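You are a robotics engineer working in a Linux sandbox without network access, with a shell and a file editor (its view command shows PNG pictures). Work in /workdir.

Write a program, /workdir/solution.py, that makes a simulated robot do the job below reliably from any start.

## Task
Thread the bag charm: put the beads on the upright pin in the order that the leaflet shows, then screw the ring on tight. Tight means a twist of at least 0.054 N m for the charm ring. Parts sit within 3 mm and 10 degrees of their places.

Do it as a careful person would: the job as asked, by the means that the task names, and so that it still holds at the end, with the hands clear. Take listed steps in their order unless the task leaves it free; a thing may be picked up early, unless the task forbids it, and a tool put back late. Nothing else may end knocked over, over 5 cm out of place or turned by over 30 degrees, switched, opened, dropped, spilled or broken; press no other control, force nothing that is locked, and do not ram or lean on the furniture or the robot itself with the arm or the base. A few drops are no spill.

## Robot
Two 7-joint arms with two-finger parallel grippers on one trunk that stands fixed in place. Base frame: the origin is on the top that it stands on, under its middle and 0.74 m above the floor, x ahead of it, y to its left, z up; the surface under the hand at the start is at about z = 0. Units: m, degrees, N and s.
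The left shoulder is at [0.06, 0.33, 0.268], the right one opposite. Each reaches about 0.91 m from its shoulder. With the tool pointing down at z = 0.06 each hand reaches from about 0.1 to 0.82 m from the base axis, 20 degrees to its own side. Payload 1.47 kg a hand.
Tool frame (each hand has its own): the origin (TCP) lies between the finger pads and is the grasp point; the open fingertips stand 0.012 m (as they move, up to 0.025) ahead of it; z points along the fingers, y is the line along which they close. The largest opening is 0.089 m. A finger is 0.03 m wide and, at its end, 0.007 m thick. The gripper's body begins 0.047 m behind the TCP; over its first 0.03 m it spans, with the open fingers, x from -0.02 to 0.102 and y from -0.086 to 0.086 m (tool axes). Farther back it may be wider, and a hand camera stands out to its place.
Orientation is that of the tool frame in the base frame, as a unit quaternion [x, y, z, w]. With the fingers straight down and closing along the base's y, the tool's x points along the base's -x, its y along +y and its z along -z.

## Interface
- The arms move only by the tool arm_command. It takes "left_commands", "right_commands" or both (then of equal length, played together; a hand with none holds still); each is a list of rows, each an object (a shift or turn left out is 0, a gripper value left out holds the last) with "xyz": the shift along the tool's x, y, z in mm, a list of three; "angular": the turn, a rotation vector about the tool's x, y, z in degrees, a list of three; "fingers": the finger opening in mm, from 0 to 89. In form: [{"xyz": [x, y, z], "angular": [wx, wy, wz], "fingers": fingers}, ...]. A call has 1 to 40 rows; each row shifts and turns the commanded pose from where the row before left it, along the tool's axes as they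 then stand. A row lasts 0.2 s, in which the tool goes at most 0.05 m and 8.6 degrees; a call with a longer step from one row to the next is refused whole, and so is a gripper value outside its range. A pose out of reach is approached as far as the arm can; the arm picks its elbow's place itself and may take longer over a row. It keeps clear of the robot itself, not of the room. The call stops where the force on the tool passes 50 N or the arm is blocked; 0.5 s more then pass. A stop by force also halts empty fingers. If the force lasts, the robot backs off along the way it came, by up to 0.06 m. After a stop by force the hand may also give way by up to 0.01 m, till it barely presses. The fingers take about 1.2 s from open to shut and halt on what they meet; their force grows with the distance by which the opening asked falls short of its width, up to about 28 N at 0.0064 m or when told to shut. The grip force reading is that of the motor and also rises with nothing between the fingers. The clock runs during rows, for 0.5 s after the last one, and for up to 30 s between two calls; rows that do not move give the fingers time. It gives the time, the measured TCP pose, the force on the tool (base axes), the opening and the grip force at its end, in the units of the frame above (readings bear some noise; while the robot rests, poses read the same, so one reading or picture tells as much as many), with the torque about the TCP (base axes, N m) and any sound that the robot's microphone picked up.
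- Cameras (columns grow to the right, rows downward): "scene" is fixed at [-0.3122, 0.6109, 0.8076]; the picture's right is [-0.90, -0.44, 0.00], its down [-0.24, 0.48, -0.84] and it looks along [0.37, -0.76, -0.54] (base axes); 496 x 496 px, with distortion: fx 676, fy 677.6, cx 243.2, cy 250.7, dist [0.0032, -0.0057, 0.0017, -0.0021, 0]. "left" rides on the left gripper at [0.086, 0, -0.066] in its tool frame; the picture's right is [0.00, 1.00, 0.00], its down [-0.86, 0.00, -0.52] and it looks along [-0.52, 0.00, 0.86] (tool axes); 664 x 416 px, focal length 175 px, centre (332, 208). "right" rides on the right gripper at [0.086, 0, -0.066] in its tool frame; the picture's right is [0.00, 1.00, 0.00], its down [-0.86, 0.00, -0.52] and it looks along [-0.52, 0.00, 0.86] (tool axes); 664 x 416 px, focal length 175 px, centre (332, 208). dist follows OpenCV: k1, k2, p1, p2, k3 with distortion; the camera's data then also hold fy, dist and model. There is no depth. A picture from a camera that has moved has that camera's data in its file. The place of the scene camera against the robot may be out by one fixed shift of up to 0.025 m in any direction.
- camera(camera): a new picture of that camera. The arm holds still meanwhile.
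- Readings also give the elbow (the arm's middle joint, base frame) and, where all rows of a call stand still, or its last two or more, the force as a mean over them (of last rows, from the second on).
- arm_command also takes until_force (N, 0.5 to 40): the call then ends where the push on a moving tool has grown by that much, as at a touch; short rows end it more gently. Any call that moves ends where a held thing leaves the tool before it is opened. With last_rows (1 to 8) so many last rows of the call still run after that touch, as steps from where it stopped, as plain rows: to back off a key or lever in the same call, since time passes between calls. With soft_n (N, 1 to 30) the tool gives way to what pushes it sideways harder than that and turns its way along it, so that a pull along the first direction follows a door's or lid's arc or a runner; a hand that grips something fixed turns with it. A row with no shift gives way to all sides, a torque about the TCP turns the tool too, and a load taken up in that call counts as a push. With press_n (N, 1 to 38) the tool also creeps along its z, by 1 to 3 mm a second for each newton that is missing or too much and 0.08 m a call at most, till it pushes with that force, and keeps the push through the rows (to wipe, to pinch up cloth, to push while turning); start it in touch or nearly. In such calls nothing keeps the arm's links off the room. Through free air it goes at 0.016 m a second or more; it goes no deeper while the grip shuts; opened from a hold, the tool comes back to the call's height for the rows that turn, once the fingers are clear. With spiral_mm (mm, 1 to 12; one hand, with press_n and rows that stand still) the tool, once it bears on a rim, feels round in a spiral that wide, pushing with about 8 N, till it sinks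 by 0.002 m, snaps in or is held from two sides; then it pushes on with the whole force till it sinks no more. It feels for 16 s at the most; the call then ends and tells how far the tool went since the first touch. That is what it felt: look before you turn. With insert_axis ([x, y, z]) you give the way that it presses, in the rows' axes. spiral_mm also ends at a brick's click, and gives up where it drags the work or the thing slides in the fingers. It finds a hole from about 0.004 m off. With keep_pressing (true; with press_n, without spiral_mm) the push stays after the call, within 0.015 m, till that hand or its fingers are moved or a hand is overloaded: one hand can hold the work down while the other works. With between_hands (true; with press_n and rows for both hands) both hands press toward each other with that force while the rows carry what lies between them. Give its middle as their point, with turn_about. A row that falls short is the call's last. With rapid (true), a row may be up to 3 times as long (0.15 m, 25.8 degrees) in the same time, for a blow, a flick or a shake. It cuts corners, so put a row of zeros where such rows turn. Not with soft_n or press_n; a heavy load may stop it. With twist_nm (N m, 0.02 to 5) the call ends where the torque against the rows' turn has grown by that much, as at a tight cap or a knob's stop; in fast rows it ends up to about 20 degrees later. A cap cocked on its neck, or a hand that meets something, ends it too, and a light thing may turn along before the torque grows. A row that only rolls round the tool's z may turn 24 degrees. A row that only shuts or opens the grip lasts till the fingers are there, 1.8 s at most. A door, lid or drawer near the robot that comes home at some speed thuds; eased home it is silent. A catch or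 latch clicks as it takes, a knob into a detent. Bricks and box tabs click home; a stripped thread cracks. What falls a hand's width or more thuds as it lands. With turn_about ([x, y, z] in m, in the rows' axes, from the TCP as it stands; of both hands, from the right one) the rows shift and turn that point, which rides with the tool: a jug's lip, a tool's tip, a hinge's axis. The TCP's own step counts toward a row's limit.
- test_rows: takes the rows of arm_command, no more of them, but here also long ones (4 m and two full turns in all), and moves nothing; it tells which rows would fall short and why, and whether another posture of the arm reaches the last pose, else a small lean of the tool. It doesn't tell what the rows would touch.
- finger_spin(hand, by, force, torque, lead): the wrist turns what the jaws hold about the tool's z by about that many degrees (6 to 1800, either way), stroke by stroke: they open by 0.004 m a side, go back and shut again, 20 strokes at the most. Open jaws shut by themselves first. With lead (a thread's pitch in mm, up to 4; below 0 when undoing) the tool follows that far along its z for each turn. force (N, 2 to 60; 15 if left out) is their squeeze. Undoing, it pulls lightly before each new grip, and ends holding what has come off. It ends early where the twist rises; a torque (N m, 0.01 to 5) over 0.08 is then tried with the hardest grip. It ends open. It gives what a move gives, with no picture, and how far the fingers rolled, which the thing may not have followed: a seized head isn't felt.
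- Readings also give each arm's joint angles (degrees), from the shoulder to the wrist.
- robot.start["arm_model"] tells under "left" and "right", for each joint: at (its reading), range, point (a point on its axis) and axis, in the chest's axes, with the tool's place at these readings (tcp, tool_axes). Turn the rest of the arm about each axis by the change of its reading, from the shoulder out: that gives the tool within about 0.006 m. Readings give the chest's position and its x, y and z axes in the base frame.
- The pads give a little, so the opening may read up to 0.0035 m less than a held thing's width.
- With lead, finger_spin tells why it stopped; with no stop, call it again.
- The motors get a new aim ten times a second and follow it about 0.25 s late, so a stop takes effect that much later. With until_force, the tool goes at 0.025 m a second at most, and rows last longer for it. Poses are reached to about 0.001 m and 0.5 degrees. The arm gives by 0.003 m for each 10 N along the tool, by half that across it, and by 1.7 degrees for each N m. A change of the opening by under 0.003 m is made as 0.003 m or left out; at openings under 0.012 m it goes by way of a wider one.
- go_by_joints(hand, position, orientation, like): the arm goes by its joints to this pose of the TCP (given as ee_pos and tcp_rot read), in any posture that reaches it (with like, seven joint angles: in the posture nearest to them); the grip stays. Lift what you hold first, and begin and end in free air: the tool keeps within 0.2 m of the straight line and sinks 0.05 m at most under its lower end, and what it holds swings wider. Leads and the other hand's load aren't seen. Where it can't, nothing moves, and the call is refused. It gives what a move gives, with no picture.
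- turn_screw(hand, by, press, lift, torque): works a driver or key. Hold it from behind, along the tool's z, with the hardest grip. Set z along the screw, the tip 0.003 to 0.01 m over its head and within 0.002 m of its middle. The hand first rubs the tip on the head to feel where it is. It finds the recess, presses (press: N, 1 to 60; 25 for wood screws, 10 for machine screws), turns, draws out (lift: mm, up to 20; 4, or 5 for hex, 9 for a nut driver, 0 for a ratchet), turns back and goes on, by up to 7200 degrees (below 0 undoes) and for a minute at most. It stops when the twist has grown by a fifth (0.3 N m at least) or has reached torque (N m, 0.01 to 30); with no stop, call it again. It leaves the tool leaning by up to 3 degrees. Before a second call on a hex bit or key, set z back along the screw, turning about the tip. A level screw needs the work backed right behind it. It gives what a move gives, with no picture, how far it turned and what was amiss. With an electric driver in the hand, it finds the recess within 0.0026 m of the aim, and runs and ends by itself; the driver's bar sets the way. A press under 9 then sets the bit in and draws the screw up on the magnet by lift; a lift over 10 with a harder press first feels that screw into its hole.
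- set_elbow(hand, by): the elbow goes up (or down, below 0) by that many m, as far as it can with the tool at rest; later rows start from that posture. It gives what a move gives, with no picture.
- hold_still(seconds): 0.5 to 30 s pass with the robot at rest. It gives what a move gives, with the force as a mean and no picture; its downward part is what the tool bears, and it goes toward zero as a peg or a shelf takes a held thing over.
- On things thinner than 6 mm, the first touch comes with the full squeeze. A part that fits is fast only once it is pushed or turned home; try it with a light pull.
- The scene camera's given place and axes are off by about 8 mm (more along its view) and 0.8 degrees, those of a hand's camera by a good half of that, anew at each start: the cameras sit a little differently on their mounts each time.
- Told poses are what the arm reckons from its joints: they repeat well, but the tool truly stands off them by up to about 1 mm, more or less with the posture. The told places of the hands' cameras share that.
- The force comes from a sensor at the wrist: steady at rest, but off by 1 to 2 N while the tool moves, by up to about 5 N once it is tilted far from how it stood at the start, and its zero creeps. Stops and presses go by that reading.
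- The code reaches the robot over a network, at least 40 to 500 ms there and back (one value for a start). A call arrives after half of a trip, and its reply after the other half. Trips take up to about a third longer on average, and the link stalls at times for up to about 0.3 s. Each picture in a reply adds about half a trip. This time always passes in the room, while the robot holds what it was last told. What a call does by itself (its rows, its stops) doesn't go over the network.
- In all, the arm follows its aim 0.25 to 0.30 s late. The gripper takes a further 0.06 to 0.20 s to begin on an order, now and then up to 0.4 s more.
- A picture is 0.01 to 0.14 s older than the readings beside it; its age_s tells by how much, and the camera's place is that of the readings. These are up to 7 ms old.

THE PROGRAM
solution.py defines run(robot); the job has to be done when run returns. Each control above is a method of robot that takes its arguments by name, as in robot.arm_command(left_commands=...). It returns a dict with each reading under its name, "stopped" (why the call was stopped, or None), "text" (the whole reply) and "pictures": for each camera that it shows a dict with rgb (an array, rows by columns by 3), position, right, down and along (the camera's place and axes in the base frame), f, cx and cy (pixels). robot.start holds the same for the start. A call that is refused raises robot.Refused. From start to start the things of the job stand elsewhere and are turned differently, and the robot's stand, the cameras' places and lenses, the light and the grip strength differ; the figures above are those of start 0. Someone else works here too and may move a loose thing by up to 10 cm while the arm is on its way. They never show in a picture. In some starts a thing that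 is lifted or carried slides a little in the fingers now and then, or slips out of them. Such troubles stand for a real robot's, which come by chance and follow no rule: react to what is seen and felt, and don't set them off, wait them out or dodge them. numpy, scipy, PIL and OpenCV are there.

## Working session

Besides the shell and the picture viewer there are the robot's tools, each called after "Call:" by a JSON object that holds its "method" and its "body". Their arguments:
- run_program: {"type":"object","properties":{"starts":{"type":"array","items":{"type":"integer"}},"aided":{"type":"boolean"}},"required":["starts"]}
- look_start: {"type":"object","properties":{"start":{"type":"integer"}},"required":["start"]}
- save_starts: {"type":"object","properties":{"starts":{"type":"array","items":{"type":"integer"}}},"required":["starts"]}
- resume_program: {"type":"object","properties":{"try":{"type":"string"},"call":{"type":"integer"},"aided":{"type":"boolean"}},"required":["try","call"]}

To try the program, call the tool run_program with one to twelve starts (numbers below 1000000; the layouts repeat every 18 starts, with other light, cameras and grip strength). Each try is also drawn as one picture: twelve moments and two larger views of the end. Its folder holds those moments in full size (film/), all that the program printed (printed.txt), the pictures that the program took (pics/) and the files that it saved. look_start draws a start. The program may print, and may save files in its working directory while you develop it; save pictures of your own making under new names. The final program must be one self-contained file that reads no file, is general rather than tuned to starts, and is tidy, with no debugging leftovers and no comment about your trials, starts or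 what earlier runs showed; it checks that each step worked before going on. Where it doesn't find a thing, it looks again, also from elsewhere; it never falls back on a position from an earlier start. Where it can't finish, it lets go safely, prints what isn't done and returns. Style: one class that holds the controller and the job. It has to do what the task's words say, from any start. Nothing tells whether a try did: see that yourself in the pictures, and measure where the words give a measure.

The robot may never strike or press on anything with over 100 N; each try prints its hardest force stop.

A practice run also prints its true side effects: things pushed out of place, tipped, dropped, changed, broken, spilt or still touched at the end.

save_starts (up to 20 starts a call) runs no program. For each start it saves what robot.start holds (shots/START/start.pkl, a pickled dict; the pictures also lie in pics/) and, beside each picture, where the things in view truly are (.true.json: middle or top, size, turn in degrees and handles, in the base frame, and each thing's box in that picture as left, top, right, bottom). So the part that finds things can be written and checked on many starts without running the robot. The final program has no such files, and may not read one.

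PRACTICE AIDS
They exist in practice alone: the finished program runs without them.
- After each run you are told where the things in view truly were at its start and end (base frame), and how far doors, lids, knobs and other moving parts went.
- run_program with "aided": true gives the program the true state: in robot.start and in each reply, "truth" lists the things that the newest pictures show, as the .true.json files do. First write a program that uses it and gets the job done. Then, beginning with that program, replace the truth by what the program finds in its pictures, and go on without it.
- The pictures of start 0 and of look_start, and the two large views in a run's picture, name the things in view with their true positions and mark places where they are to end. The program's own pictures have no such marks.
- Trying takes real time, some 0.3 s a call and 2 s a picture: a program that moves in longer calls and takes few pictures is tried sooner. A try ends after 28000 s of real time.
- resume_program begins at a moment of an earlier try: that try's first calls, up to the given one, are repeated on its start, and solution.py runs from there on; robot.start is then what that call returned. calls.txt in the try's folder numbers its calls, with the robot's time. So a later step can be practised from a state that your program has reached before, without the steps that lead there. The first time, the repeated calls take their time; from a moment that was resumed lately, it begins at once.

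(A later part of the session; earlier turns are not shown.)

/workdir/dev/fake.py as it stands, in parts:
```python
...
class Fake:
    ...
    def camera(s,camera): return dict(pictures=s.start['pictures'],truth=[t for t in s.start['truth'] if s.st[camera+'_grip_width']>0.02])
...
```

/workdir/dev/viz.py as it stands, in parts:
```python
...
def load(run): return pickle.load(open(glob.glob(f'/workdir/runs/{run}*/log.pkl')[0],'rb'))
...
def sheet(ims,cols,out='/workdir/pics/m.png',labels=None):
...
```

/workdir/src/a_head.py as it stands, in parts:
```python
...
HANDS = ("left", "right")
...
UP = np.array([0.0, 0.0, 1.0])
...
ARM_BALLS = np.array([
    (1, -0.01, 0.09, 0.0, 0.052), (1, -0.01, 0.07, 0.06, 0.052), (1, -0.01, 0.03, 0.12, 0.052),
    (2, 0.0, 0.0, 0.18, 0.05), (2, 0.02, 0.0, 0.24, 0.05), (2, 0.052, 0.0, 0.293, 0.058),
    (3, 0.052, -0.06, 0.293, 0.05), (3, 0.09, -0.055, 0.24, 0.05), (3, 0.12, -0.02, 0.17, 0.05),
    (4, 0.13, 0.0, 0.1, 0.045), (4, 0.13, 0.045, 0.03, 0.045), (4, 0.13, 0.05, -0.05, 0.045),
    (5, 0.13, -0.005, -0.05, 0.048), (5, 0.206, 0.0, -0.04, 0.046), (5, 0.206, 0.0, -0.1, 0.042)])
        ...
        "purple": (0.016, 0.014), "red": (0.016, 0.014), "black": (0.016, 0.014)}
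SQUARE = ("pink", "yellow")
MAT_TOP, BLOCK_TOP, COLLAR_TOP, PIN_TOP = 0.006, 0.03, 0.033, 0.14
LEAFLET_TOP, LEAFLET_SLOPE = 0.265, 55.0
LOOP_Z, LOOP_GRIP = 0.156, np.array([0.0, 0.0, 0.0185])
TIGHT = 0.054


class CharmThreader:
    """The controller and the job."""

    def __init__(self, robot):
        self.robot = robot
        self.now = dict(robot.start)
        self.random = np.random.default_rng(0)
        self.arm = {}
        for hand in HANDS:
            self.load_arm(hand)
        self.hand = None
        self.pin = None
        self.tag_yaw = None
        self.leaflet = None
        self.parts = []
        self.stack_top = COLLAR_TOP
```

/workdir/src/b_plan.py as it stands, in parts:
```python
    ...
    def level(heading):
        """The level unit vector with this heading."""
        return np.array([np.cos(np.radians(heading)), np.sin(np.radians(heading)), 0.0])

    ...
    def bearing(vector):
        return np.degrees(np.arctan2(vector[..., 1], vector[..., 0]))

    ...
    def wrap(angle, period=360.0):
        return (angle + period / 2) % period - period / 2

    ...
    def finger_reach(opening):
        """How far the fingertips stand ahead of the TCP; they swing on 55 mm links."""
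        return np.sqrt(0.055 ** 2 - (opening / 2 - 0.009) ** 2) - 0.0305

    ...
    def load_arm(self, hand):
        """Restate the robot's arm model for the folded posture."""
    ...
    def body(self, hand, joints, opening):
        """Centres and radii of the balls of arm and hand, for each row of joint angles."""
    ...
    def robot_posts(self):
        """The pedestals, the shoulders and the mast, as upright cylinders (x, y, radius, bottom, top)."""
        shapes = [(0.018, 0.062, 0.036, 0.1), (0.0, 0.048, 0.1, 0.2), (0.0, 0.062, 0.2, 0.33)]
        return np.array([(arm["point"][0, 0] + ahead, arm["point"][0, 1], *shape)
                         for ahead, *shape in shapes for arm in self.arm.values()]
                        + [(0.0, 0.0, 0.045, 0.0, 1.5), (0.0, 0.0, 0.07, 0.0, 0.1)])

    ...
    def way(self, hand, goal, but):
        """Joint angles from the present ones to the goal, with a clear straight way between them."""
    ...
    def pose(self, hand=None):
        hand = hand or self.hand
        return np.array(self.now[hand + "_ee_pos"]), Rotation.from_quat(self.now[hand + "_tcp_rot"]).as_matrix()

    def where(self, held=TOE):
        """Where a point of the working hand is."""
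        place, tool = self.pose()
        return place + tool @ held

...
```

View /workdir/pics/m.png

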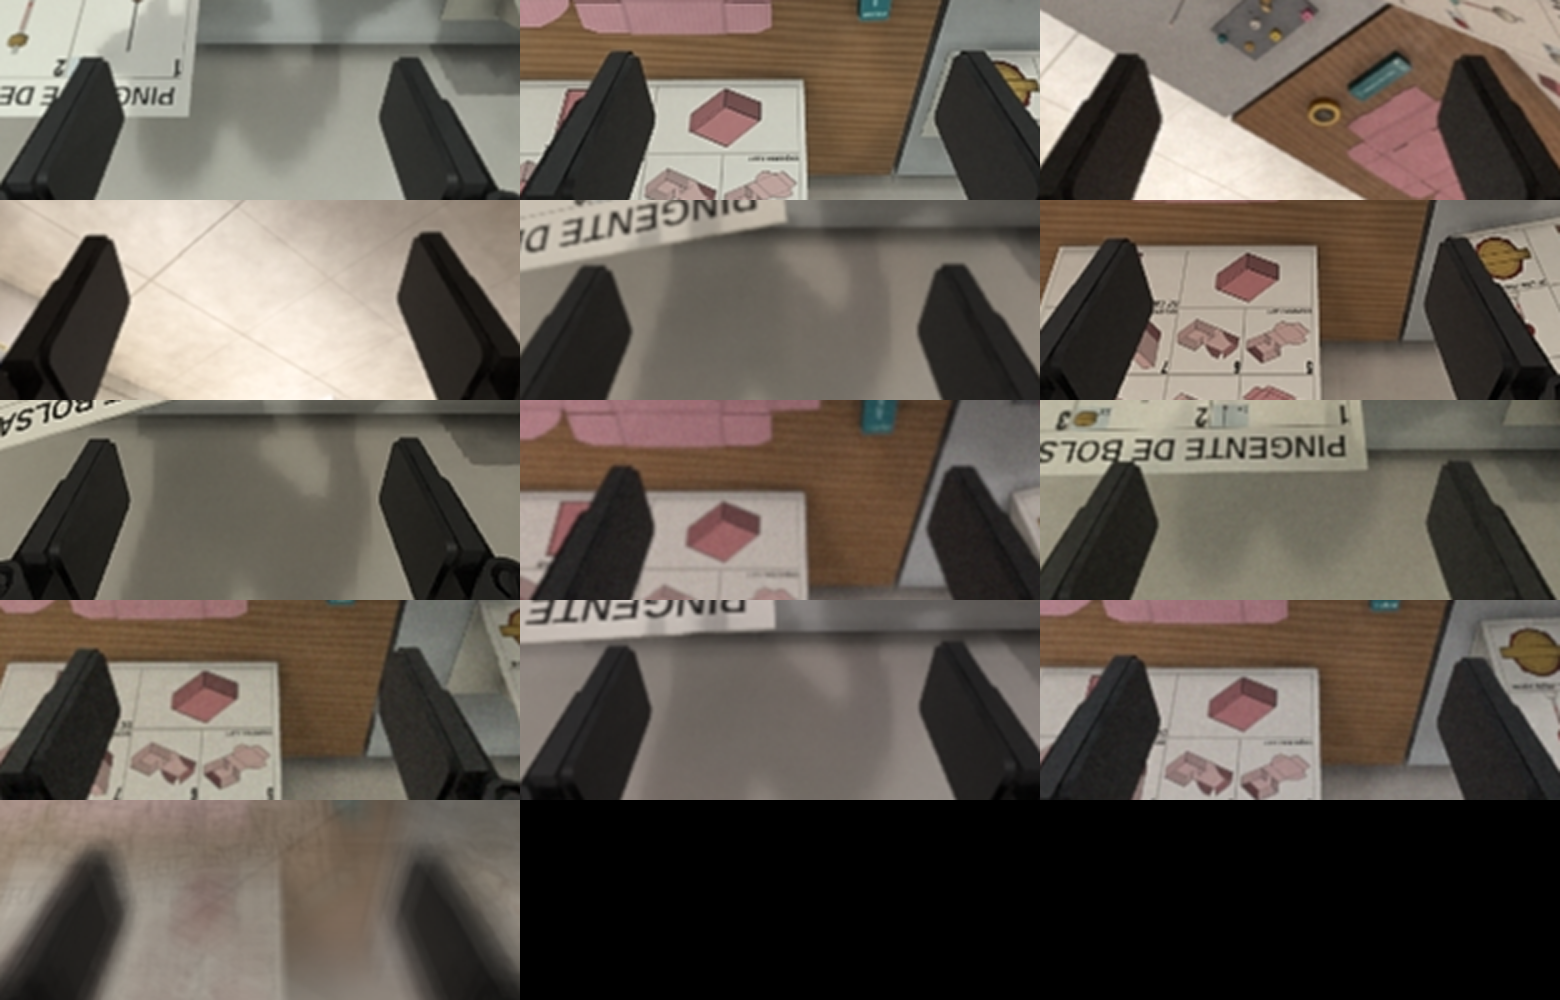

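```bash
cd /workdir && cat > /tmp/a.py <<'E'
import sys; sys.path.insert(0,'/workdir/dev')
from viz import *
from scipy import ndimage, optimize
from scipy.spatial.transform import Rotation as R
np.set_printoptions(suppress=True,precision=2,linewidth=200)
reach=lambda o: np.sqrt(0.055 ** 2 - (o / 2 - 0.009) ** 2) - 0.0305
L=load('015')
for e in L[:30:2]:
    h=e['hand'];p=e['pic'];s=e['now'];T=R.from_quat(s[h+'_tcp_rot']).as_matrix(); P=np.array(s[h+'_ee_pos'])
    d=p['position']-P-T@[0.086,0,-0.066]
    print(h,e['tag'],'tool',d@T*1000,'base',d*1000)
data=[]
for n in range(18):
    s=pickle.load(open(f'/workdir/shots/{n}/start.pkl','rb'))
    for h in('left','right'): data.append((s['pictures'][h]['rgb'].mean(2),s[h+'_grip_width']))
A=np.array([[0,1,0],[-0.8565,0,-0.5162],[-0.5162,0,0.8565]])
def segs(c,o):
    xb,xf,zt,t0,t1,xf2,t2=c/1000
    r=reach(o)+zt
    S=np.array([[(xb,t0,r-0.03),(xb,t0,r-0.004)],[(xb+0.003,t0,r),(xf-0.003,t0,r)],[(xf2,0.003,r),(xf2,0.006,r)],[(xf2,t1,r-0.002),(xf2,t2,r-0.014)]])+[0,o/2,0]
    return np.concatenate([S,S[:,::-1]*[1,-1,1]])
def pix(X,q):
    Ax=A@R.from_rotvec(A[2]*np.radians(q[3])).as_matrix().T
    d=(X-np.array([0.086,0,-0.066])-q[:3]/1000)@Ax.T
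    return d[...,:2]/d[...,2:]*174.9+[331.5,207.5]
t=np.linspace(0,1,10)[:,None,None]
def score(im,o,c,q,g):
    P=pix(segs(c,o),q); d=P[:,1]-P[:,0]; n=np.stack([-d[:,1],d[:,0]],1); n/=np.linalg.norm(n,axis=1,keepdims=True)
    X=P[:,0]+t*d
    f=lambda Y: ndimage.map_coordinates(im,[Y[...,1],Y[...,0]],order=1)
    return np.sqrt(np.maximum(f(X-g*n)-f(X+g*n),0)+1).mean()
c=np.array([-14,14,0,0,7.5,15,7.5]); Q=np.zeros((36,4))
nm=lambda f,x,s: optimize.minimize(f,x,method='Nelder-Mead',options=dict(initial_simplex=np.vstack([x,x+np.diag(s)]),xatol=0.01,fatol=1e-4)).x
for it in range(3):
    for i,(im,o) in enumerate(data):
        for g in ((6,3,1) if it==0 else (1,)):
            b=ndimage.gaussian_filter(im,g*0.7)
            Q[i]=nm(lambda q:-score(b,o,c,q,g),Q[i],np.array([1,1,1,0.3])*g)
    B=[ndimage.gaussian_filter(im,0.7) for im,o in data]
    c=nm(lambda c:-sum(score(b,o,c,q,1) for b,(im,o),q in zip(B,data,Q)),c.astype(float),np.ones(7)*0.5)
    print(c,'mean',Q.mean(0),'sd',Q.std(0))
print(Q[:12]); print(np.round([score(b,o,c,q,1) for b,(im,o),q in zip(B,data,Q)],1))
E
python /tmp/a.py
```

```text
left start tool [ 0.5   0.17 -1.2 ] base [-0.5   0.17  1.2 ]
left over tool [ 0.73 -0.26 -0.66] base [ 0.25 -0.04  0.98]
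left mat tool [ 0.82 -0.41 -1.32] base [0.41 0.35 1.51]
left leaflet tool [-0.07  0.03 -0.07] base [-0.03  0.1   0.  ]
left sight gold tool [ 0.35 -0.37 -1.11] base [0.59 0.28 1.03]
left tip gold tool [ 0.69 -0.59 -1.46] base [0.79 0.18 1.52]
right hover teal tool [-0.62  0.02 -0.19] base [ 0.17 -0.55 -0.31]
right sight teal tool [-0.82  0.18 -0.27] base [ 0.7  -0.36 -0.39]
right done teal tool [-0.86  0.09 -0.67] base [ 0.89 -0.62 -0.12]
left sight white tool [ 0.24 -0.22 -0.79] base [0.38 0.23 0.72]
left tip white tool [ 0.44 -0.25 -1.25] base [0.5  0.37 1.19]
right hover pink tool [-0.81 -0.02 -0.54] base [-0.02 -0.95 -0.19]
right sight pink tool [-0.59  0.59 -0.13] base [ 0.51  0.59 -0.32]
right done pink tool [-0.9   0.09 -0.21] base [ 0.79  0.09 -0.49]
left sight purple tool [-0.08 -0.37 -0.74] base [0.61 0.32 0.48]
[-14.36   2.65   0.1    0.08   7.62  14.91   7.65] mean [ 1.03 -0.25  0.42  0.06] sd [3.6  2.74 4.47 0.3 ]
[-14.37  -3.06   0.14   0.1    7.65  14.87   7.69] mean [ 1.04 -0.27  0.41  0.05] sd [3.61 2.73 4.47 0.3 ]
[-14.39  -3.08   0.15   0.11   7.65  14.86   7.69] mean [ 1.04 -0.27  0.41  0.05] sd [3.62 2.73 4.47 0.31]
[[ 6.48  2.53 -1.41  0.  ]
 [-2.69 -4.83  5.31  0.29]
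 [-0.59 -0.48  4.57 -0.32]
 [-3.47 -1.01 -1.05  0.67]
 [-1.3   1.68  9.16  0.31]
 [-3.46  3.35  0.71  0.  ]
 [ 3.35  1.54 -6.95  0.11]
 [ 3.19 -3.78  5.1  -0.  ]
 [ 3.26  2.24  3.46 -0.  ]
 [ 2.98  3.35 -1.96  0.14]
 [-0.93 -1.58  0.41  0.69]
 [-0.55 -0.19  5.28 -0.33]]
[ 9.8  8.8  9.3 10.6  8.   8.5  9.   7.9  8.2  7.5  7.3  8.1  7.1  7.4  8.9  9.2  7.7  8.1  8.4  8.2  9.2  7.5  8.3  8.2  7.   7.1  8.9 11.5  8.5  8.4 10.   8.3  7.2  7.3  8.   8.1]
```

```bash
cd /workdir && python - <<'E'
import re
s=open('src/a_head.py').read()
s=s.replace('''MAT_TOP, BLOCK_TOP, COLLAR_TOP, PIN_TOP = 0.006, 0.03, 0.033, 0.14
LEAFLET_TOP, LEAFLET_SLOPE = 0.265, 55.0
LOOP_Z, LOOP_GRIP = 0.156, np.array([0.0, 0.0, 0.0185])
TIGHT = 0.054
''','''LOOP_Z, LOOP_GRIP = 0.156, np.array([0.0, 0.0, 0.0185])
TIGHT = 0.054

# The station, about the pin: x along the mats, y towards the leaflet.
MAT_TOP, BLOCK_TOP, COLLAR_TOP, PIN_TOP = 0.006, 0.03, 0.033, 0.14
BLOCK = (0.0, 0.0, 0.032, 0.023)
MATS = ((-0.125, -0.02, 0.045, 0.07), (0.125, -0.02, 0.045, 0.07))
PEGS = np.array([(x + dx, y + dy, MAT_TOP) for x, y, _, _ in MATS
                 for dx in (-0.025, 0.025) for dy in (-0.05, 0.0, 0.05)])

# The leaflet's face, from the middle of its lower edge: its size and the lines between its panels.
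LEAFLET_WIDTH, LEAFLET_LENGTH, LEAFLET_TOP, LEAFLET_SLOPE = 0.42, 0.297, 0.265, 62.0
COLUMNS = np.linspace(-0.202, 0.202, 5)
ROWS = np.linspace(0.266, 0.008, 4)
''')
s=s.replace('''        self.arm = {}
        for hand in HANDS:
            self.load_arm(hand)
''','''        self.arm, self.mount = {}, {}
        for hand in HANDS:
            self.load_arm(hand)
            self.calibrate(hand)
''')
open('src/a_head.py','w').write(s)
E
cat > src/c_see.py <<'E'

    # ------------------------------------------------------------------ pictures

    @staticmethod
    def pixels(view, points):
        """Where the points show in a view: column and row."""
        seen = (points - view["position"]) @ view["axes"]
        return view["f"] * seen[..., :2] / np.maximum(seen[..., 2:], 1e-3) + [view["cx"] - 0.5, view["cy"] - 0.5]

    @staticmethod
    def rays(view, pixels):
        """The directions in which a view's pixels look."""
        slopes = (pixels - [view["cx"] - 0.5, view["cy"] - 0.5]) / view["f"]
        return slopes @ view["axes"].T[:2] + view["axes"][:, 2]

    @staticmethod
    def sample(image, pixels):
        return ndimage.map_coordinates(image, [pixels[..., 1], pixels[..., 0]], order=1, cval=np.nan)

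    def beside(self, image, ends, offsets, count=8):
        """Samples along lines between pixels, one array for each offset to the lines' left."""
        first, run = ends[..., :1, :], np.diff(ends, axis=-2)
        left = run[..., ::-1] * [1, -1] / (np.linalg.norm(run, axis=-1, keepdims=True) + 1e-9)
        line = first + run * (np.arange(count)[:, None] + 0.5) / count
        return np.array([self.sample(image, line + offset * left) for offset in offsets])

    def contrast(self, image, ends, gaps, full):
        """How much brighter the image is left of each line than right of it, from -1 to 1."""
        step = self.beside(image, ends, gaps) - self.beside(image, ends, np.negative(gaps))
        return np.nan_to_num(np.tanh(step / full)).mean((0, -1))

    def fit(self, score, guesses, spread, rounds=14):
        """The best numbers near the guesses and their score, by a random search that narrows."""
        best = np.atleast_2d(guesses)
        for narrowing in 0.72 ** np.arange(rounds):
            noise = narrowing * np.multiply(spread, self.random.normal(size=(240, len(spread))))
            tries = np.vstack([best, best[self.random.integers(len(best), size=240)] + noise])
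            scores = score(tries)
            best = tries[np.argsort(-scores)[:8]]
        return best[0], scores.max()

    def calibrate(self, hand):
        """Find how the hand's camera sits on its mount, from the outline of the fingertips."""
        picture, (place, tool) = self.robot.start["pictures"][hand], self.pose(hand)
        opening = self.now[hand + "_grip_width"]
        edges = np.array([[(-14.4, 0, -30), (-14.4, 0, -3)], [(-12, 0, 0), (12, 0, 0)],
                          [(15, 2.5, 0), (15, 6.5, 0)], [(15, 7.5, -1), (15, 7.5, -15)]]) / 1000
        edges += [0, opening / 2, self.finger_reach(opening)]
        edges = np.vstack([edges, edges[:, ::-1] * [1, -1, 1]])
        position = (picture["position"] - place) @ tool
        axes = tool.T @ np.column_stack([picture[name] for name in ("right", "down", "along")])
        grey = ndimage.gaussian_filter(picture["rgb"].mean(2), 0.7)

        def score(errors):
            rolled = Rotation.from_rotvec(errors[:, 3:] * axes[:, 2]).as_matrix() @ axes
            view = dict(picture, position=position + errors[:, None, None, :3], axes=rolled[:, None])
            return self.contrast(grey, self.pixels(view, edges), (1, 1.5, 5), 80).mean(1)

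        error, _ = self.fit(score, np.zeros(4), (0.005, 0.005, 0.006, 0.01), 18)
        roll = Rotation.from_rotvec(error[3] * axes[:, 2]).as_matrix()
        self.mount[hand] = position + error[:3], roll @ axes

    def develop(self, picture, camera):
        """Make a view of a picture: true pose, even colours, and blanks where the robot is in the way."""
        view = dict(picture, axes=np.column_stack([picture[name] for name in ("right", "down", "along")]))
        if camera in HANDS:
            (place, tool), (position, axes) = self.pose(camera), self.mount[camera]
            view.update(position=place + tool @ position, axes=tool @ axes)
        rgb = cv2.GaussianBlur(picture["rgb"].astype(np.float32), (0, 0), 0.6) + 1
        tints = (rgb / rgb.mean(2, keepdims=True))[(rgb.min(2) > 40) & (rgb.max(2) < 200)][::20]
        cast = np.median(tints, axis=0)
        for _ in range(5):
            cast = np.average(tints, axis=0, weights=1 / (((tints - cast) ** 2).sum(1) + 0.002) ** 2)
        rgb /= cast
        view.update(rgb=rgb, hsv=cv2.cvtColor(rgb, cv2.COLOR_RGB2HSV), light=np.log(rgb.mean(2)))
        view["blank"] = np.where(self.behind_robot(view, camera), np.nan, 0.0)
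        return view

    def behind_robot(self, view, camera):
        """Marks the pixels that show the robot itself."""
        height, width = view["rgb"].shape[:2]
        rays = self.rays(view, np.stack(np.meshgrid(np.arange(1.5, width, 4), np.arange(1.5, height, 4)), -1))
        rays /= np.linalg.norm(rays, axis=2, keepdims=True)
        balls = [(x, y, z, 0.046) for x, y in self.robot_posts()[2:4, :2] for z in np.arange(0.03, 0.3, 0.03)]
        for hand in HANDS:
            centres, radii = self.body(hand, np.array([self.now[hand + "_joint angles"]]), self.now[hand + "_grip_width"])
            keep = (radii < 0.01) | (np.arange(len(radii)) < len(ARM_BALLS)) | (hand != camera)
            balls += list(np.column_stack([centres[0], radii])[keep])
        offsets, radii = np.array(balls)[:, :3] - view["position"], np.array(balls)[:, 3]
        hidden = (rays @ offsets.T > np.sqrt(np.abs((offsets ** 2).sum(1) - radii ** 2))).any(2)
        if camera in HANDS:
            hidden[int(0.7 * len(hidden)):, int(0.2 * width / 4):int(0.8 * width / 4)] = True
        return cv2.resize(hidden.astype(np.uint8), (width, height)) > 0

    def look(self):
        return self.develop(self.robot.camera(camera=self.hand)["pictures"][self.hand], self.hand)

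    @staticmethod
    def tinted(view, hue, within, saturation):
        """How well each pixel has this hue and at least this saturation, from 0 to 1."""
        off = np.abs((view["hsv"][..., 0] - hue + 180) % 360 - 180)
        return np.clip(3 - 2 * off / within, 0, 1) * np.clip(view["hsv"][..., 1] / saturation, 0, 1) ** 2

    # ------------------------------------------------------------------ station and leaflet

    def placed(self, points, frames):
        """Points given in each of the frames (x, y, heading), in the base frame."""
        x, y, heading = np.reshape(np.transpose(frames), (3, -1) + (1,) * (np.ndim(points) - 1))
        return (points[..., :1] * self.level(heading) + points[..., 1:2] * self.level(heading + 90)
                + points[..., 2:] * UP + np.stack([x, y, 0 * x], -1))

    def box_outline(self, view, frames, box, top):
        """The outline of a flat box of the station as lines between pixels, for each frame."""
        corners = np.array([(box[0] + x * box[2], box[1] + y * box[3], top)
                            for x, y in ((1, -1), (1, 1), (-1, 1), (-1, -1), (1, -1))])
        ends = self.placed(np.stack([corners[:-1], corners[1:]], 1), frames)
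        facing = np.cross(view["position"] - ends[:, :, 0], ends[:, :, 1] - ends[:, :, 0])[..., 2] > 0
        ends[facing, :, 2] = 0.0
        return self.pixels(view, ends)

    def fit_station(self, views, guesses, spread):
        """The station's frame near the guesses: a wooden block between two dark mats. And its score."""
        layers = [(view, self.tinted(view, 30, 14, 0.35) + view["blank"], view["blank"] - view["light"])
                  for view in views]

        def score(frames):
            block = mats = 0.0
            for view, wood, dark in layers:
                block += self.contrast(wood, self.box_outline(view, frames, BLOCK, BLOCK_TOP), (1, 4), 1.0).mean(1)
                for mat in MATS:
                    mats += self.contrast(dark, self.box_outline(view, frames, mat, MAT_TOP), (1, 4), 0.3).mean(1)
            return np.maximum(block, 0.01) * (0.2 * len(views) + mats) / len(views) ** 2

        return self.fit(score, guesses, (spread, spread, 600 * spread))

    def find_station(self, view):
        """The likeliest frame of the station in a view, and its score."""
        grid = np.stack(np.meshgrid(np.arange(-0.3, 1, 0.005), np.arange(-1.1, 1.1, 0.005), [0.02]), -1)[:, :, 0]
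        wood = np.nan_to_num(self.sample(self.tinted(view, 30, 14, 0.35) + view["blank"], self.pixels(view, grid)))
        spot = ndimage.gaussian_filter(wood, 3) - 1.5 * ndimage.gaussian_filter(wood, 11)
        peaks = spot == ndimage.maximum_filter(spot, 15)
        return max((self.fit_station([view], [(x, y, turn) for turn in range(0, 360, 10)], 0.01)
                    for x, y, _ in grid[peaks][np.argsort(-spot[peaks])[:3]]), key=lambda found: found[1])

    def on_leaflet(self, across, up, frames):
        """Points of the leaflet's face in the base frame, for each frame of its lower edge."""
        slope = np.radians(LEAFLET_SLOPE)
        return self.placed(np.stack([across, up * np.cos(slope), up * np.sin(slope)], -1), frames)

    def fit_leaflet(self, views, guesses, spread):
        """The leaflet's frame near the guesses, by the lines between its panels. And its score."""
        lines = np.array([[(x, ROWS[0]), (x, ROWS[-1])] for x in COLUMNS]
                         + [[(x, y), (0.0, y)] for y in ROWS for x in COLUMNS[[0, -1]]])
        for blur in (5, 2, 0.8):
            layers = [(view, self.thin_lines(view, blur)) for view in views]

            def score(frames):
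                ends, total = self.on_leaflet(lines[..., 0], lines[..., 1], frames), 0.0
                for view, layer in layers:
                    pixels = self.pixels(view, ends)
                    turn = np.exp(-2j * np.radians(self.bearing(np.diff(pixels, axis=-2))))
                    total += np.nan_to_num((self.beside(layer, pixels, [0], 24)[0] * turn).real).mean((1, 2))
                return total / len(views)

            guesses, quality = self.fit(score, guesses, (spread, spread, 200 * spread), 8)
            spread /= 2.5
        return guesses, quality

    @staticmethod
    def thin_lines(view, blur):
        """Thin dark lines as complex numbers: how clear they are, and twice their direction."""
        xx, yy, xy = (ndimage.gaussian_filter(view["light"], 1.2, order=order) for order in ((0, 2), (2, 0), (1, 1)))
        turn = yy - xx - 2j * xy
        depth = ndimage.grey_closing(view["light"], size=7) - view["light"]
        lines = turn / (np.abs(turn) + 0.005) * np.tanh(depth / 0.06) * (xx + yy > 0)
        return ndimage.gaussian_filter(lines, blur) + view["blank"]
E
python - <<'E'
s=open('/workdir/src/b_plan.py').read()
s=s.replace('''        return np.array([np.cos(np.radians(heading)), np.sin(np.radians(heading)), 0.0])''','''        turn = np.radians(heading)
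        return np.stack([np.cos(turn), np.sin(turn), 0 * turn], -1)''')
open('/workdir/src/b_plan.py','w').write(s)
E
cat > dev/lib.py <<'E'
import sys,json,time; sys.path.insert(0,'/workdir/dev')
from viz import *
np.set_printoptions(suppress=True,precision=3,linewidth=200)
exec(compile(''.join(open(f).read() for f in sorted(glob.glob('/workdir/src/[a-z]_*.py'))),'core','exec'))
class R0:
    def __init__(s,n): s.start=pickle.load(open(f'/workdir/shots/{n}/start.pkl','rb')) if isinstance(n,int) else n
def truth0(n):
    th={}
    for c in ['scene','left','right']:
        for t in json.load(open(f'/workdir/shots/{n}/pics/000_{c}.true.json'))['things']:
            if 'centre' in t: th[(t['name'],tuple(t['centre']))]=t
    return list(th.values())
def station0(n): return np.array([0.504,0.33,45] if n%18 in(1,13) else [0.176,-0.29,-90])
E
cat > /tmp/a.py <<'E'
import sys; sys.path.insert(0,'/workdir/dev')
from lib import *
for n in range(18):
    t=time.time(); j=CharmThreader(R0(n)); out=[]
    V=[j.develop(j.robot.start['pictures'][c],c) for c in('scene','left','right')]
    for v in V:
        f,s=j.find_station(v); d=f-station0(n); out.append('%.2f (%4.0f %4.0f %4.0f)'%(s,d[0]*1000,d[1]*1000,j.wrap(d[2])))
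    print(n,*out,(j.mount['left'][0]-[0.086,0,-0.066])*1000,'%.1fs'%(time.time()-t))
sheet([np.where(np.isnan(v['blank'])[...,None],v['rgb']*[1,.5,.5],v['rgb']) for v in V],3)
E
python /tmp/a.py
```

```text
0 0.60 (  14   -3   -1) 0.88 (   0    3    0) 0.76 (  -2   -4   -0) [ 6.538  2.391 -1.235] 2.4s
1 0.75 (   3   -3   -1) 1.02 (  -1    3    0) 0.96 (  -1    2   -0) [-0.673 -0.397  4.577] 2.4s
2 0.70 ( -21    9    1) 0.25 (  -1    3   -1) 0.88 (   3   -1   -0) [-1.256  1.781  9.519] 2.4s
3 0.72 (   0   34    0) 0.40 (   1    1   -0) 0.62 (  -7   -4    0) [ 3.254  1.604 -6.595] 2.4s
4 0.60 (  14    9   -0) 0.86 (   0    2    1) 0.76 (   0   -0    0) [3.13  2.146 3.389] 2.3s
5 0.71 (  -6    9   -0) 0.27 (   4    3   -0) 0.72 (  -0   -3    0) [-0.909 -1.572  0.528] 2.3s
6 0.64 (  34   36    2) 0.15 ( 244  668   -4) 0.74 (  -4   -0    0) [ 6.419 -3.778 -5.159] 2.3s
7 0.43 (   2    4 -177) 0.25 ( 417 -490    1) 0.81 (   0    5    0) [ 1.383 -2.143 -2.424] 2.4s
8 0.75 ( -22   -7    0) 0.20 ( 249  665  -38) 0.69 (  -2   -6    0) [-0.545  0.015  2.466] 2.5s
9 0.57 (  27  -24    1) 0.72 (   1    1    1) 0.79 (   1    3   -0) [-2.835  2.533  9.16 ] 2.4s
10 0.89 (  20   14    0) 0.26 ( 418 -497   -1) 0.78 (  -0   -1   -0) [10.944 -0.326 -2.128] 2.3s
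11 0.80 (  -4    8    1) 0.24 ( 421 -514   -0) 0.71 (  -1   -1    1) [-2.602 -3.162 -0.571] 2.1s
12 0.69 (  16   -1    0) 0.11 ( 243  667   -4) 0.70 (  -0   -3   -0) [2.954 2.99  3.932] 2.2s
13 0.98 ( -22   -9    1) 1.01 (  -3    0   -0) 0.80 (   1   -6    0) [-0.137 -3.139 -7.726] 2.2s
14 0.64 (  -0  -16    1) 0.26 (   3    2   -0) 0.79 (  -1   -3   -0) [-2.803 -3.401  5.262] 2.2s
15 0.57 (  13   24    1) 1.02 (   1    1   -0) 0.80 (  -2   -4   -0) [-0.147  2.807 -0.718] 2.4s
16 0.77 ( -32    3   -0) 0.12 ( 510 -208  131) 0.79 (  -1   -1    0) [-0.305  1.823  1.516] 2.4s
17 0.80 (   2    5    1) 0.44 (   1    6   -0) 0.75 (  -5   -1    0) [ 5.782  3.645 -8.63 ] 2.3s
```

```bash
cd /workdir && cat >> dev/lib.py <<'E'
def job_for(run):
    L=load(run); d=glob.glob(f'/workdir/runs/{run}*')[0]; n=int(d.split('start')[1])
    st=[e for e in L if e['tag']=='START']
    j=CharmThreader(R0(st[0]['start'] if st else n)); j.n=n
    return j,[e for e in L if e['tag']!='START']
def view_of(j,e):
    j.now.update(e['now']); j.hand=e['hand']; return j.develop(e['pic'],e['hand'])
def leaf_truth(T):
    L=[t for t in T if t['name']=='bag charm leaflet']
    if not L: return None
    L=L[0]; return np.r_[(np.array(L['centre'])-0.098*CharmThreader.level(L['yaw']+90))[:2],L['yaw']]
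def rect(j,v,f,res=0.001):
    a,u=np.meshgrid(np.arange(-0.22,0.22,res),np.arange(0.305,-0.01,-res)); px=j.pixels(v,j.on_leaflet(a,u,f)[0]).astype(np.float32)
    return cv2.remap((v['rgb']*np.where(np.isnan(v['blank']),0.4,1)[...,None]).astype(np.float32),px[...,0],px[...,1],cv2.INTER_LINEAR)
E
cat > /tmp/a.py <<'E'
import sys; sys.path.insert(0,'/workdir/dev')
import lib
from lib import *
j,L=job_for('015'); V=[view_of(j,e) for e in L[:7]]
f0=leaf_truth(truth0(5))
for sl in (58,60,61,62,63,64,66):
    lib.LEAFLET_SLOPE=sl
    t=time.time();f,q=j.fit_leaflet(V,f0,0.01); print(sl,(f-f0)*[1000,1000,1],q,time.time()-t)
lib.LEAFLET_SLOPE=62;f,q=j.fit_leaflet(V,f0,0.01)
ims=[]
for v in V[1:]:
    im=rect(j,v,f)
    for x in COLUMNS: im[::4,int(round((x+0.22)*1000))]=(255,0,0)
    for y in ROWS: im[int(round((0.305-y)*1000)),::4]=(255,0,0)
    ims.append(im)
sheet(ims,3)
E
python /tmp/a.py
```

```text
58 [-6.935 -0.8   -0.054] 0.15723607122607283 3.6909282207489014
60 [ 3.823 -1.094 -0.101] 0.14343381075725617 3.5900261402130127
61 [ 5.586 -1.188  0.408] 0.14589734371920837 3.635607957839966
62 [10.244 -0.908  0.325] 0.13848132748641337 4.070927858352661
63 [12.326  0.044  0.28 ] 0.12926120358476828 4.157100200653076
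64 [14.374  0.475  0.324] 0.10979061862593709 3.7931594848632812
66 [11.2    0.535  0.093] 0.09584097079531348 4.39470100402832
```

View /workdir/pics/m.png

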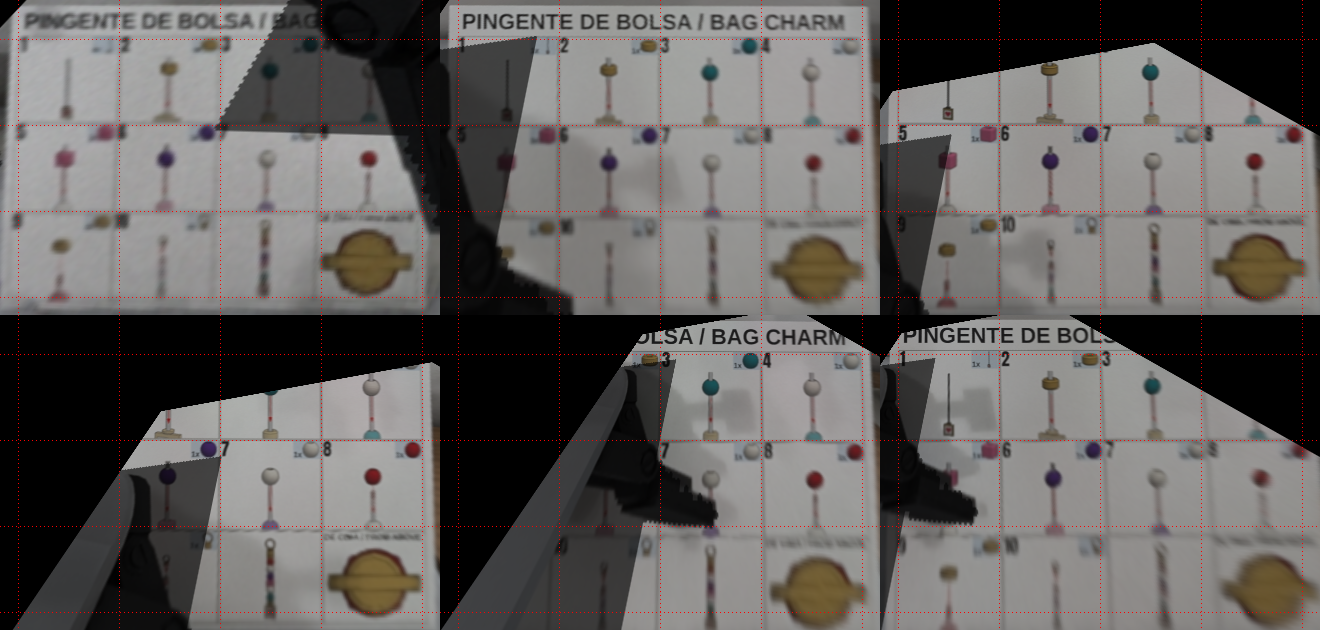

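```bash
cd /workdir && cat > /tmp/a.py <<'E'
import sys; sys.path.insert(0,'/workdir/dev')
import lib
from lib import *
j,L=job_for('015'); V=[view_of(j,e) for e in L[:8]+L[8:66:5]]
f0=leaf_truth(truth0(5))
x=np.r_[f0,60,0.202,0.266,0.008]
for blur in (4,2,1):
    lay=[(v,j.thin_lines(v,blur)) for v in V]
    def sc(x):
        lib.LEAFLET_SLOPE=x[3]; C=np.linspace(-x[4],x[4],5); Rw=np.linspace(x[5],x[6],4)
        lines=np.array([[(a,Rw[0]),(a,Rw[-1])] for a in C]+[[(a,y),(0.0,y)] for y in Rw for a in C[[0,-1]]])
        ends=j.on_leaflet(lines[...,0],lines[...,1],x[:3]); tot=0
        for v,l in lay:
            px=j.pixels(v,ends); turn=np.exp(-2j*np.radians(j.bearing(np.diff(px,axis=-2))))
            tot+=np.nan_to_num((j.beside(l,px,[0],200)[0]*turn).real).mean()
        return -tot/len(V)
    for k in range(2):
        r=optimize.minimize(sc,x,method='Nelder-Mead',options=dict(initial_simplex=np.vstack([x,x+np.diag([.003,.003,1,1,.002,.003,.003])]),xatol=1e-4,fatol=1e-6)); x=r.x
    print(blur,(x[:3]-f0)*[1000,1000,1],x[3],x[4:]*1000,r.fun)
lib.LEAFLET_SLOPE=x[3]
ims=[]
for v in V[1:7]:
    im=rect(j,v,x[:3])
    for c in np.linspace(-x[4],x[4],5): im[::4,int(round((c+0.22)*1000))]=(255,0,0)
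    for y in np.linspace(x[5],x[6],4): im[int(round((0.305-y)*1000)),::4]=(255,0,0)
    ims.append(im)
sheet(ims,3)
E
python /tmp/a.py
```

```text
4 [-11.024  -1.802   0.128] 57.40274387614035 [200.164 279.961  17.425] -0.058918108437314876
2 [-12.219  -1.349  -0.005] 56.96429309326021 [200.767 280.253  17.789] -0.08426451190524586
1 [-13.95   -1.301   0.018] 56.68473451826317 [201.224 281.242  18.686] -0.10113981788811319
```

View /workdir/pics/m.png

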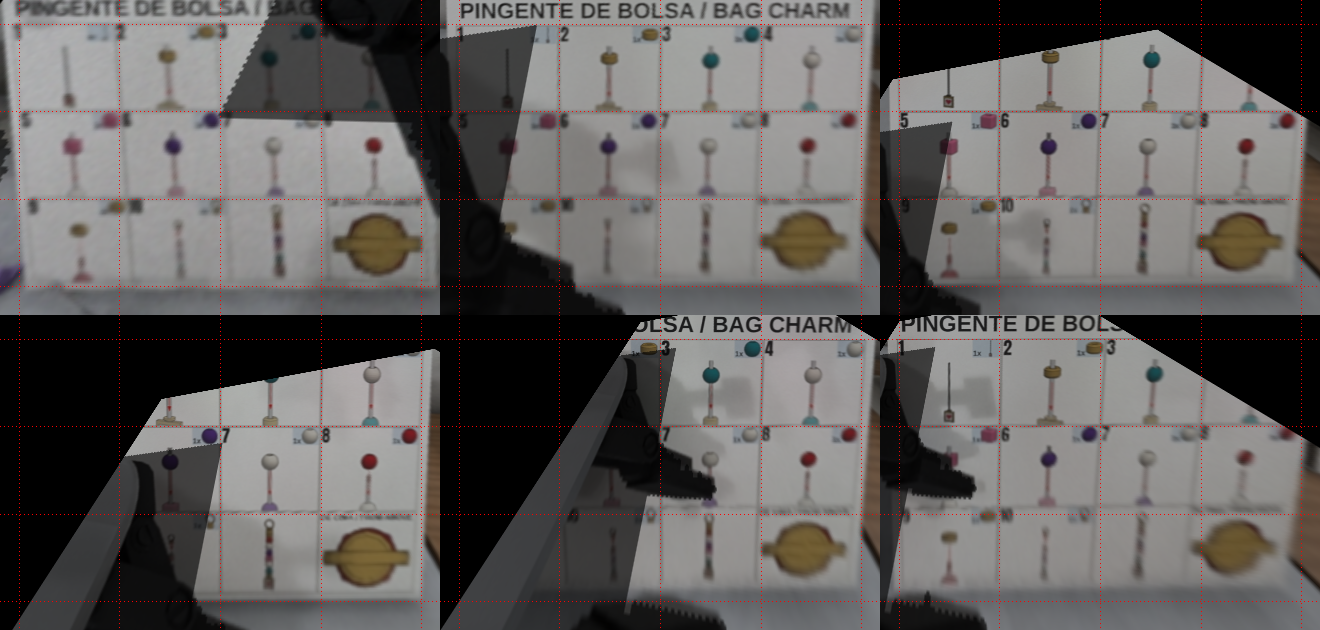

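```bash
cd /workdir && cat > /tmp/a.py <<'E'
import sys; sys.path.insert(0,'/workdir/dev')
import lib
from lib import *
j,L=job_for('015'); V=[view_of(j,e) for e in L[:8]+L[8:66:5]]
f0=leaf_truth(truth0(5)); print([t for t in truth0(5) if t['name']=='bag charm leaflet'])
a,u=np.meshgrid(np.arange(-0.2,0.2,0.0015),np.arange(0.29,0.015,-0.0015))
S=[(v['hsv'][...,1]+v['blank']+np.where(v['rgb'].max(2)<45,np.nan,0)).astype(np.float32) for v in V]
def sc(x):
    lib.LEAFLET_SLOPE=x[2]; X=j.on_leaflet(a,u,f0+[x[0],0,x[1]])[0]; I=[]
    for v,s in zip(V,S):
        px=j.pixels(v,X).astype(np.float32); I.append(cv2.remap(s,px[...,0],px[...,1],cv2.INTER_LINEAR,borderValue=np.nan))
    I=np.clip(np.array(I),0.15,0.5); ok=~np.isnan(I); m=np.nansum(I,0)/np.maximum(ok.sum(0),1)
    return np.nanmean(np.abs(I-m))
x=np.array([0.005,0,61.])
r=optimize.minimize(sc,x,method='Nelder-Mead',options=dict(initial_simplex=np.vstack([x,x+np.diag([.003,1,1])]),xatol=1e-3,fatol=1e-7)); x=r.x; print(x*[1000,1,1],r.fun)
lib.LEAFLET_SLOPE=x[2]; f=f0+[x[0],0,x[1]]
ims=[]
for v in [V[i] for i in (0,2,3,5,6,7)]:
    im=rect(j,v,f)*1.3
    for c in COLUMNS: im[::8,int(round((c+0.22)*1000))]=(255,0,0)
    for y in ROWS: im[int(round((0.305-y)*1000)),::8]=(255,0,0)
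    ims.append(im)
sheet(ims,3)
a,u=np.meshgrid(np.arange(-0.22,0.22,0.0005),np.arange(0.31,-0.01,-0.0005)); X=j.on_leaflet(a,u,f)[0]
D=np.nanmean([j.sample(np.abs(j.thin_lines(v,0.3)),j.pixels(v,X)) for v in V],0)
from scipy.signal import find_peaks
for ax,c in((0,a[0]),(1,u[:,0])):
    p=np.nanmedian(D,ax); k=find_peaks(p,prominence=0.02)[0]; print(c[k]*1000,p[k])
E
python /tmp/a.py 2>&1 | grep -v Warn
```

```text
[{'name': 'bag charm leaflet', 'centre': [0.367, -0.265, 0.133], 'size': [0.42, 0.193, 0.265], 'yaw': -87.0, 'tilt': 0, 'foot_top_z': [0.0, 0.265], 'box': [417, 225, 664, 377]}]
[-1.306  0.69  59.495] 0.009805053298410166
[-212.5 -199.5 -150.5 -100.   -51.   -22.     1.    29.5   50.5   89.    93.   102.5  152.5  189.   204. ] [0.375 0.43  0.514 0.616 0.563 0.116 0.547 0.067 0.539 0.09  0.069 0.565 0.389 0.037 0.25 ]
[295.  289.  284.  273.5 187.   99.5  89.5  85.   83.   73.5  54.   40.5  20.   13.    2. ] [0.393 0.333 0.461 0.375 0.437 0.486 0.111 0.071 0.075 0.112 0.083 0.075 0.062 0.231 0.541]
```

View /workdir/pics/m.png

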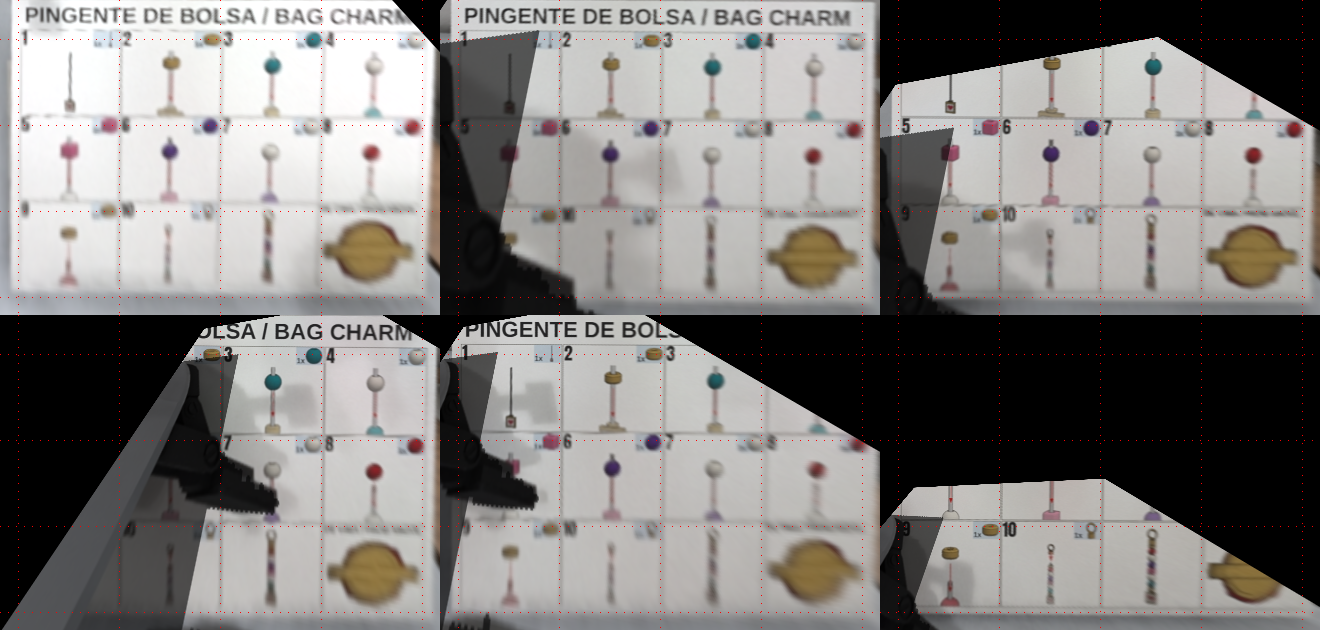

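```bash
cd /workdir && python - <<'E'
s=open('src/a_head.py').read()
s=s.replace('''LEAFLET_WIDTH, LEAFLET_LENGTH, LEAFLET_TOP, LEAFLET_SLOPE = 0.42, 0.297, 0.265, 62.0''','LEAFLET_TOP, LEAFLET_SLOPE = 0.265, 60.0')
s=s.replace('np.linspace(0.266, 0.008, 4)','np.linspace(0.2725, 0.012, 4)')
s=s.replace('''SQUARE = (''','''HUES = {"red": 358, "gold": 40, "yellow": 52, "teal": 182, "purple": 268, "pink": 335}
SQUARE = (''')
open('src/a_head.py','w').write(s)
s=open('src/c_see.py').read()
a=s.index('    def fit_leaflet'); b=s.index('    @staticmethod\n    def thin_lines')
s=s[:a]+'''    def fit_leaflet(self, views, guesses):
        """The leaflet's frame near the guesses, and its score.

        It is known by the lines between its panels and by the gold disc in the last one.
        """
        lines = np.array([[(x, ROWS[0]), (x, ROWS[-1])] for x in COLUMNS]
                         + [[(x, y), (0.0, y)] for y in ROWS[:-1] for x in COLUMNS[[0, -1]]])
        disc = 0.02 * self.level(np.arange(0, 360, 45)) + [COLUMNS[-2:].mean(), ROWS[-2:].mean() - 0.006, 0]
        golds = [self.tinted(view, 42, 8, 0.45) + view["blank"] for view in views]
        for blur, spread in ((4, 0.012), (1.2, 0.004)):
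            layers = [self.thin_lines(view, blur) for view in views]

            def score(frames):
                ends, total = self.on_leaflet(lines[..., 0], lines[..., 1], frames), 0.0
                spots = self.on_leaflet(disc[:, 0], disc[:, 1], frames)
                for view, layer, gold in zip(views, layers, golds):
                    pixels = self.pixels(view, ends)
                    turn = np.exp(-2j * np.radians(self.bearing(np.diff(pixels, axis=-2))))
                    total += np.nan_to_num((self.beside(layer, pixels, [0], 16)[0] * turn).real).mean((1, 2))
                    total += 0.04 * np.nan_to_num(self.sample(gold, self.pixels(view, spots))).mean(1)
                return total

            guesses, quality = self.fit(score, guesses, (spread, spread, 200 * spread), 8)
        return guesses, quality

'''+s[b:]+'''
    def find_leaflet(self, views):
        """Search for the leaflet behind the mats."""
        across, back, turn = np.mgrid[-0.25:0.25:0.02, 0.03:0.3:0.015, -32:33:4].reshape(3, -1)
        places = self.placed(np.column_stack([across, back, 0 * turn]), self.station)[0]
        return self.fit_leaflet(views, np.column_stack([places[:, :2], self.station[2] + turn]))

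    def colour_name(self, view, pixels, paper):
        """The bead colour that these pixels show, beside paper of this brightness."""
        rgb = np.median([self.sample(view["rgb"][..., i], pixels) for i in range(3)], axis=1)
        hue, saturation, value = cv2.cvtColor(np.float32([[rgb]]), cv2.COLOR_RGB2HSV)[0, 0]
        if saturation < 0.22:
            return "white" if value > 0.55 * paper else "black"
        return min(HUES, key=lambda kind: abs(self.wrap(hue - HUES[kind])))

    def panel_spots(self, panel):
        """Where a panel shows its bead, in the drawing and in the corner, and then bare paper."""
        right, top = COLUMNS[panel % 4 + 1], ROWS[panel // 4]
        across, up = np.mgrid[-0.003:0.0031:0.0015, -0.002:0.0021:0.002].reshape(2, 1, -1)
        across = across + right - np.array([[0.0505], [0.0105], [0.025]])
        return self.on_leaflet(across, up + top - np.array([[0.0335], [0.009], [0.04]]), self.leaflet)[0]

    def read_panel(self, views, panel):
        """The bead in a panel of the leaflet, or None unless sharp views agree on it."""
        spots, votes = self.panel_spots(panel), {}
        for view in views:
            *places, paper = self.pixels(view, spots)
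            paper = np.exp(self.sample(view["light"], paper).mean())
            for pixels in places:
                if np.isfinite(self.sample(view["blank"], pixels).sum() + paper):
                    name = self.colour_name(view, pixels, paper)
                    sharpness = np.linalg.svd(pixels - pixels.mean(0), compute_uv=False)[1] / 6
                    votes[name] = votes.get(name, 0.0) + min(sharpness, 0.8) ** 2
        best = max(votes, key=votes.get, default=None)
        return best if best and 4 * votes[best] - 3 * sum(votes.values()) > 0.25 else None
'''
open('src/c_see.py','w').write(s)
E
cat > /tmp/a.py <<'E'
import sys; sys.path.insert(0,'/workdir/dev')
from lib import *
for n in range(18):
    j=CharmThreader(R0(n)); j.station=station0(n)
    V=[j.develop(j.robot.start['pictures'][c],c) for c in('left','right')]
    t=time.time(); f,q=j.find_leaflet(V); f0=leaf_truth(truth0(n)); j.leaflet=f
    print(n,'%.2f'%q,(f-f0)*[1000,1000,1] if f0 is not None else f,'%.1fs'%(time.time()-t),[j.read_panel(V,p) for p in range(1,9)])
E
python /tmp/a.py
```

```text
0 0.45 [  0.321  -0.29  -90.192] 1.9s [None, 'teal', 'white', 'pink', 'purple', 'white', 'red', 'gold']
1 0.21 [178.416 154.953  14.292] 1.1s [None, None, None, None, None, None, None, None]
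2 0.44 [-0.938 -0.686 -0.095] 1.6s [None, 'teal', 'white', 'pink', 'purple', 'white', None, 'gold']
3 0.40 [  0.307  -0.211 -71.189] 1.4s ['gold', 'teal', 'white', 'pink', None, 'white', None, None]
4 0.49 [-0.463 -0.388  0.234] 1.4s ['gold', 'teal', 'white', 'pink', 'purple', 'white', 'red', 'gold']
5 0.54 [ 1.712 -0.825  0.24 ] 1.3s ['gold', 'teal', 'white', 'pink', 'purple', 'white', 'red', 'gold']
6 0.46 [ 0.546  1.025 -0.709] 1.2s ['gold', None, None, 'pink', 'purple', 'white', None, None]
7 0.43 [-1.681  1.293 -0.917] 1.2s [None, None, None, None, None, 'white', 'red', None]
8 0.47 [-0.615 -1.021 -0.55 ] 1.3s ['gold', 'teal', 'white', 'pink', 'purple', 'white', 'red', 'gold']
9 0.45 [ 0.594 -0.741  0.388] 1.2s [None, 'teal', 'white', None, None, 'white', 'red', None]
10 0.55 [ 0.076  0.77  -0.486] 1.5s ['gold', 'teal', None, 'pink', 'purple', 'white', 'red', None]
11 0.50 [ 0.091 -0.833 -0.22 ] 1.3s ['gold', 'teal', None, 'pink', 'purple', 'white', 'red', None]
12 0.48 [ 0.251 -1.012  0.04 ] 1.5s ['gold', 'teal', None, 'pink', 'purple', 'white', 'red', 'gold']
13 0.18 [216.636 207.638  19.128] 1.3s [None, None, None, None, None, None, None, None]
14 0.52 [ 0.584 -0.676  0.221] 1.5s ['gold', 'teal', 'white', 'pink', 'purple', 'white', 'red', 'gold']
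15 0.51 [  0.312  -0.225 -75.928] 1.4s ['gold', 'teal', 'white', 'pink', 'purple', 'white', None, 'gold']
16 0.52 [ 0.521  0.622 -0.585] 1.6s ['gold', 'teal', 'white', 'pink', 'purple', 'white', 'red', 'gold']
17 0.48 [   0.341   -0.222 -103.3  ] 1.5s ['gold', None, 'white', 'pink', 'purple', 'white', 'red', None]
```

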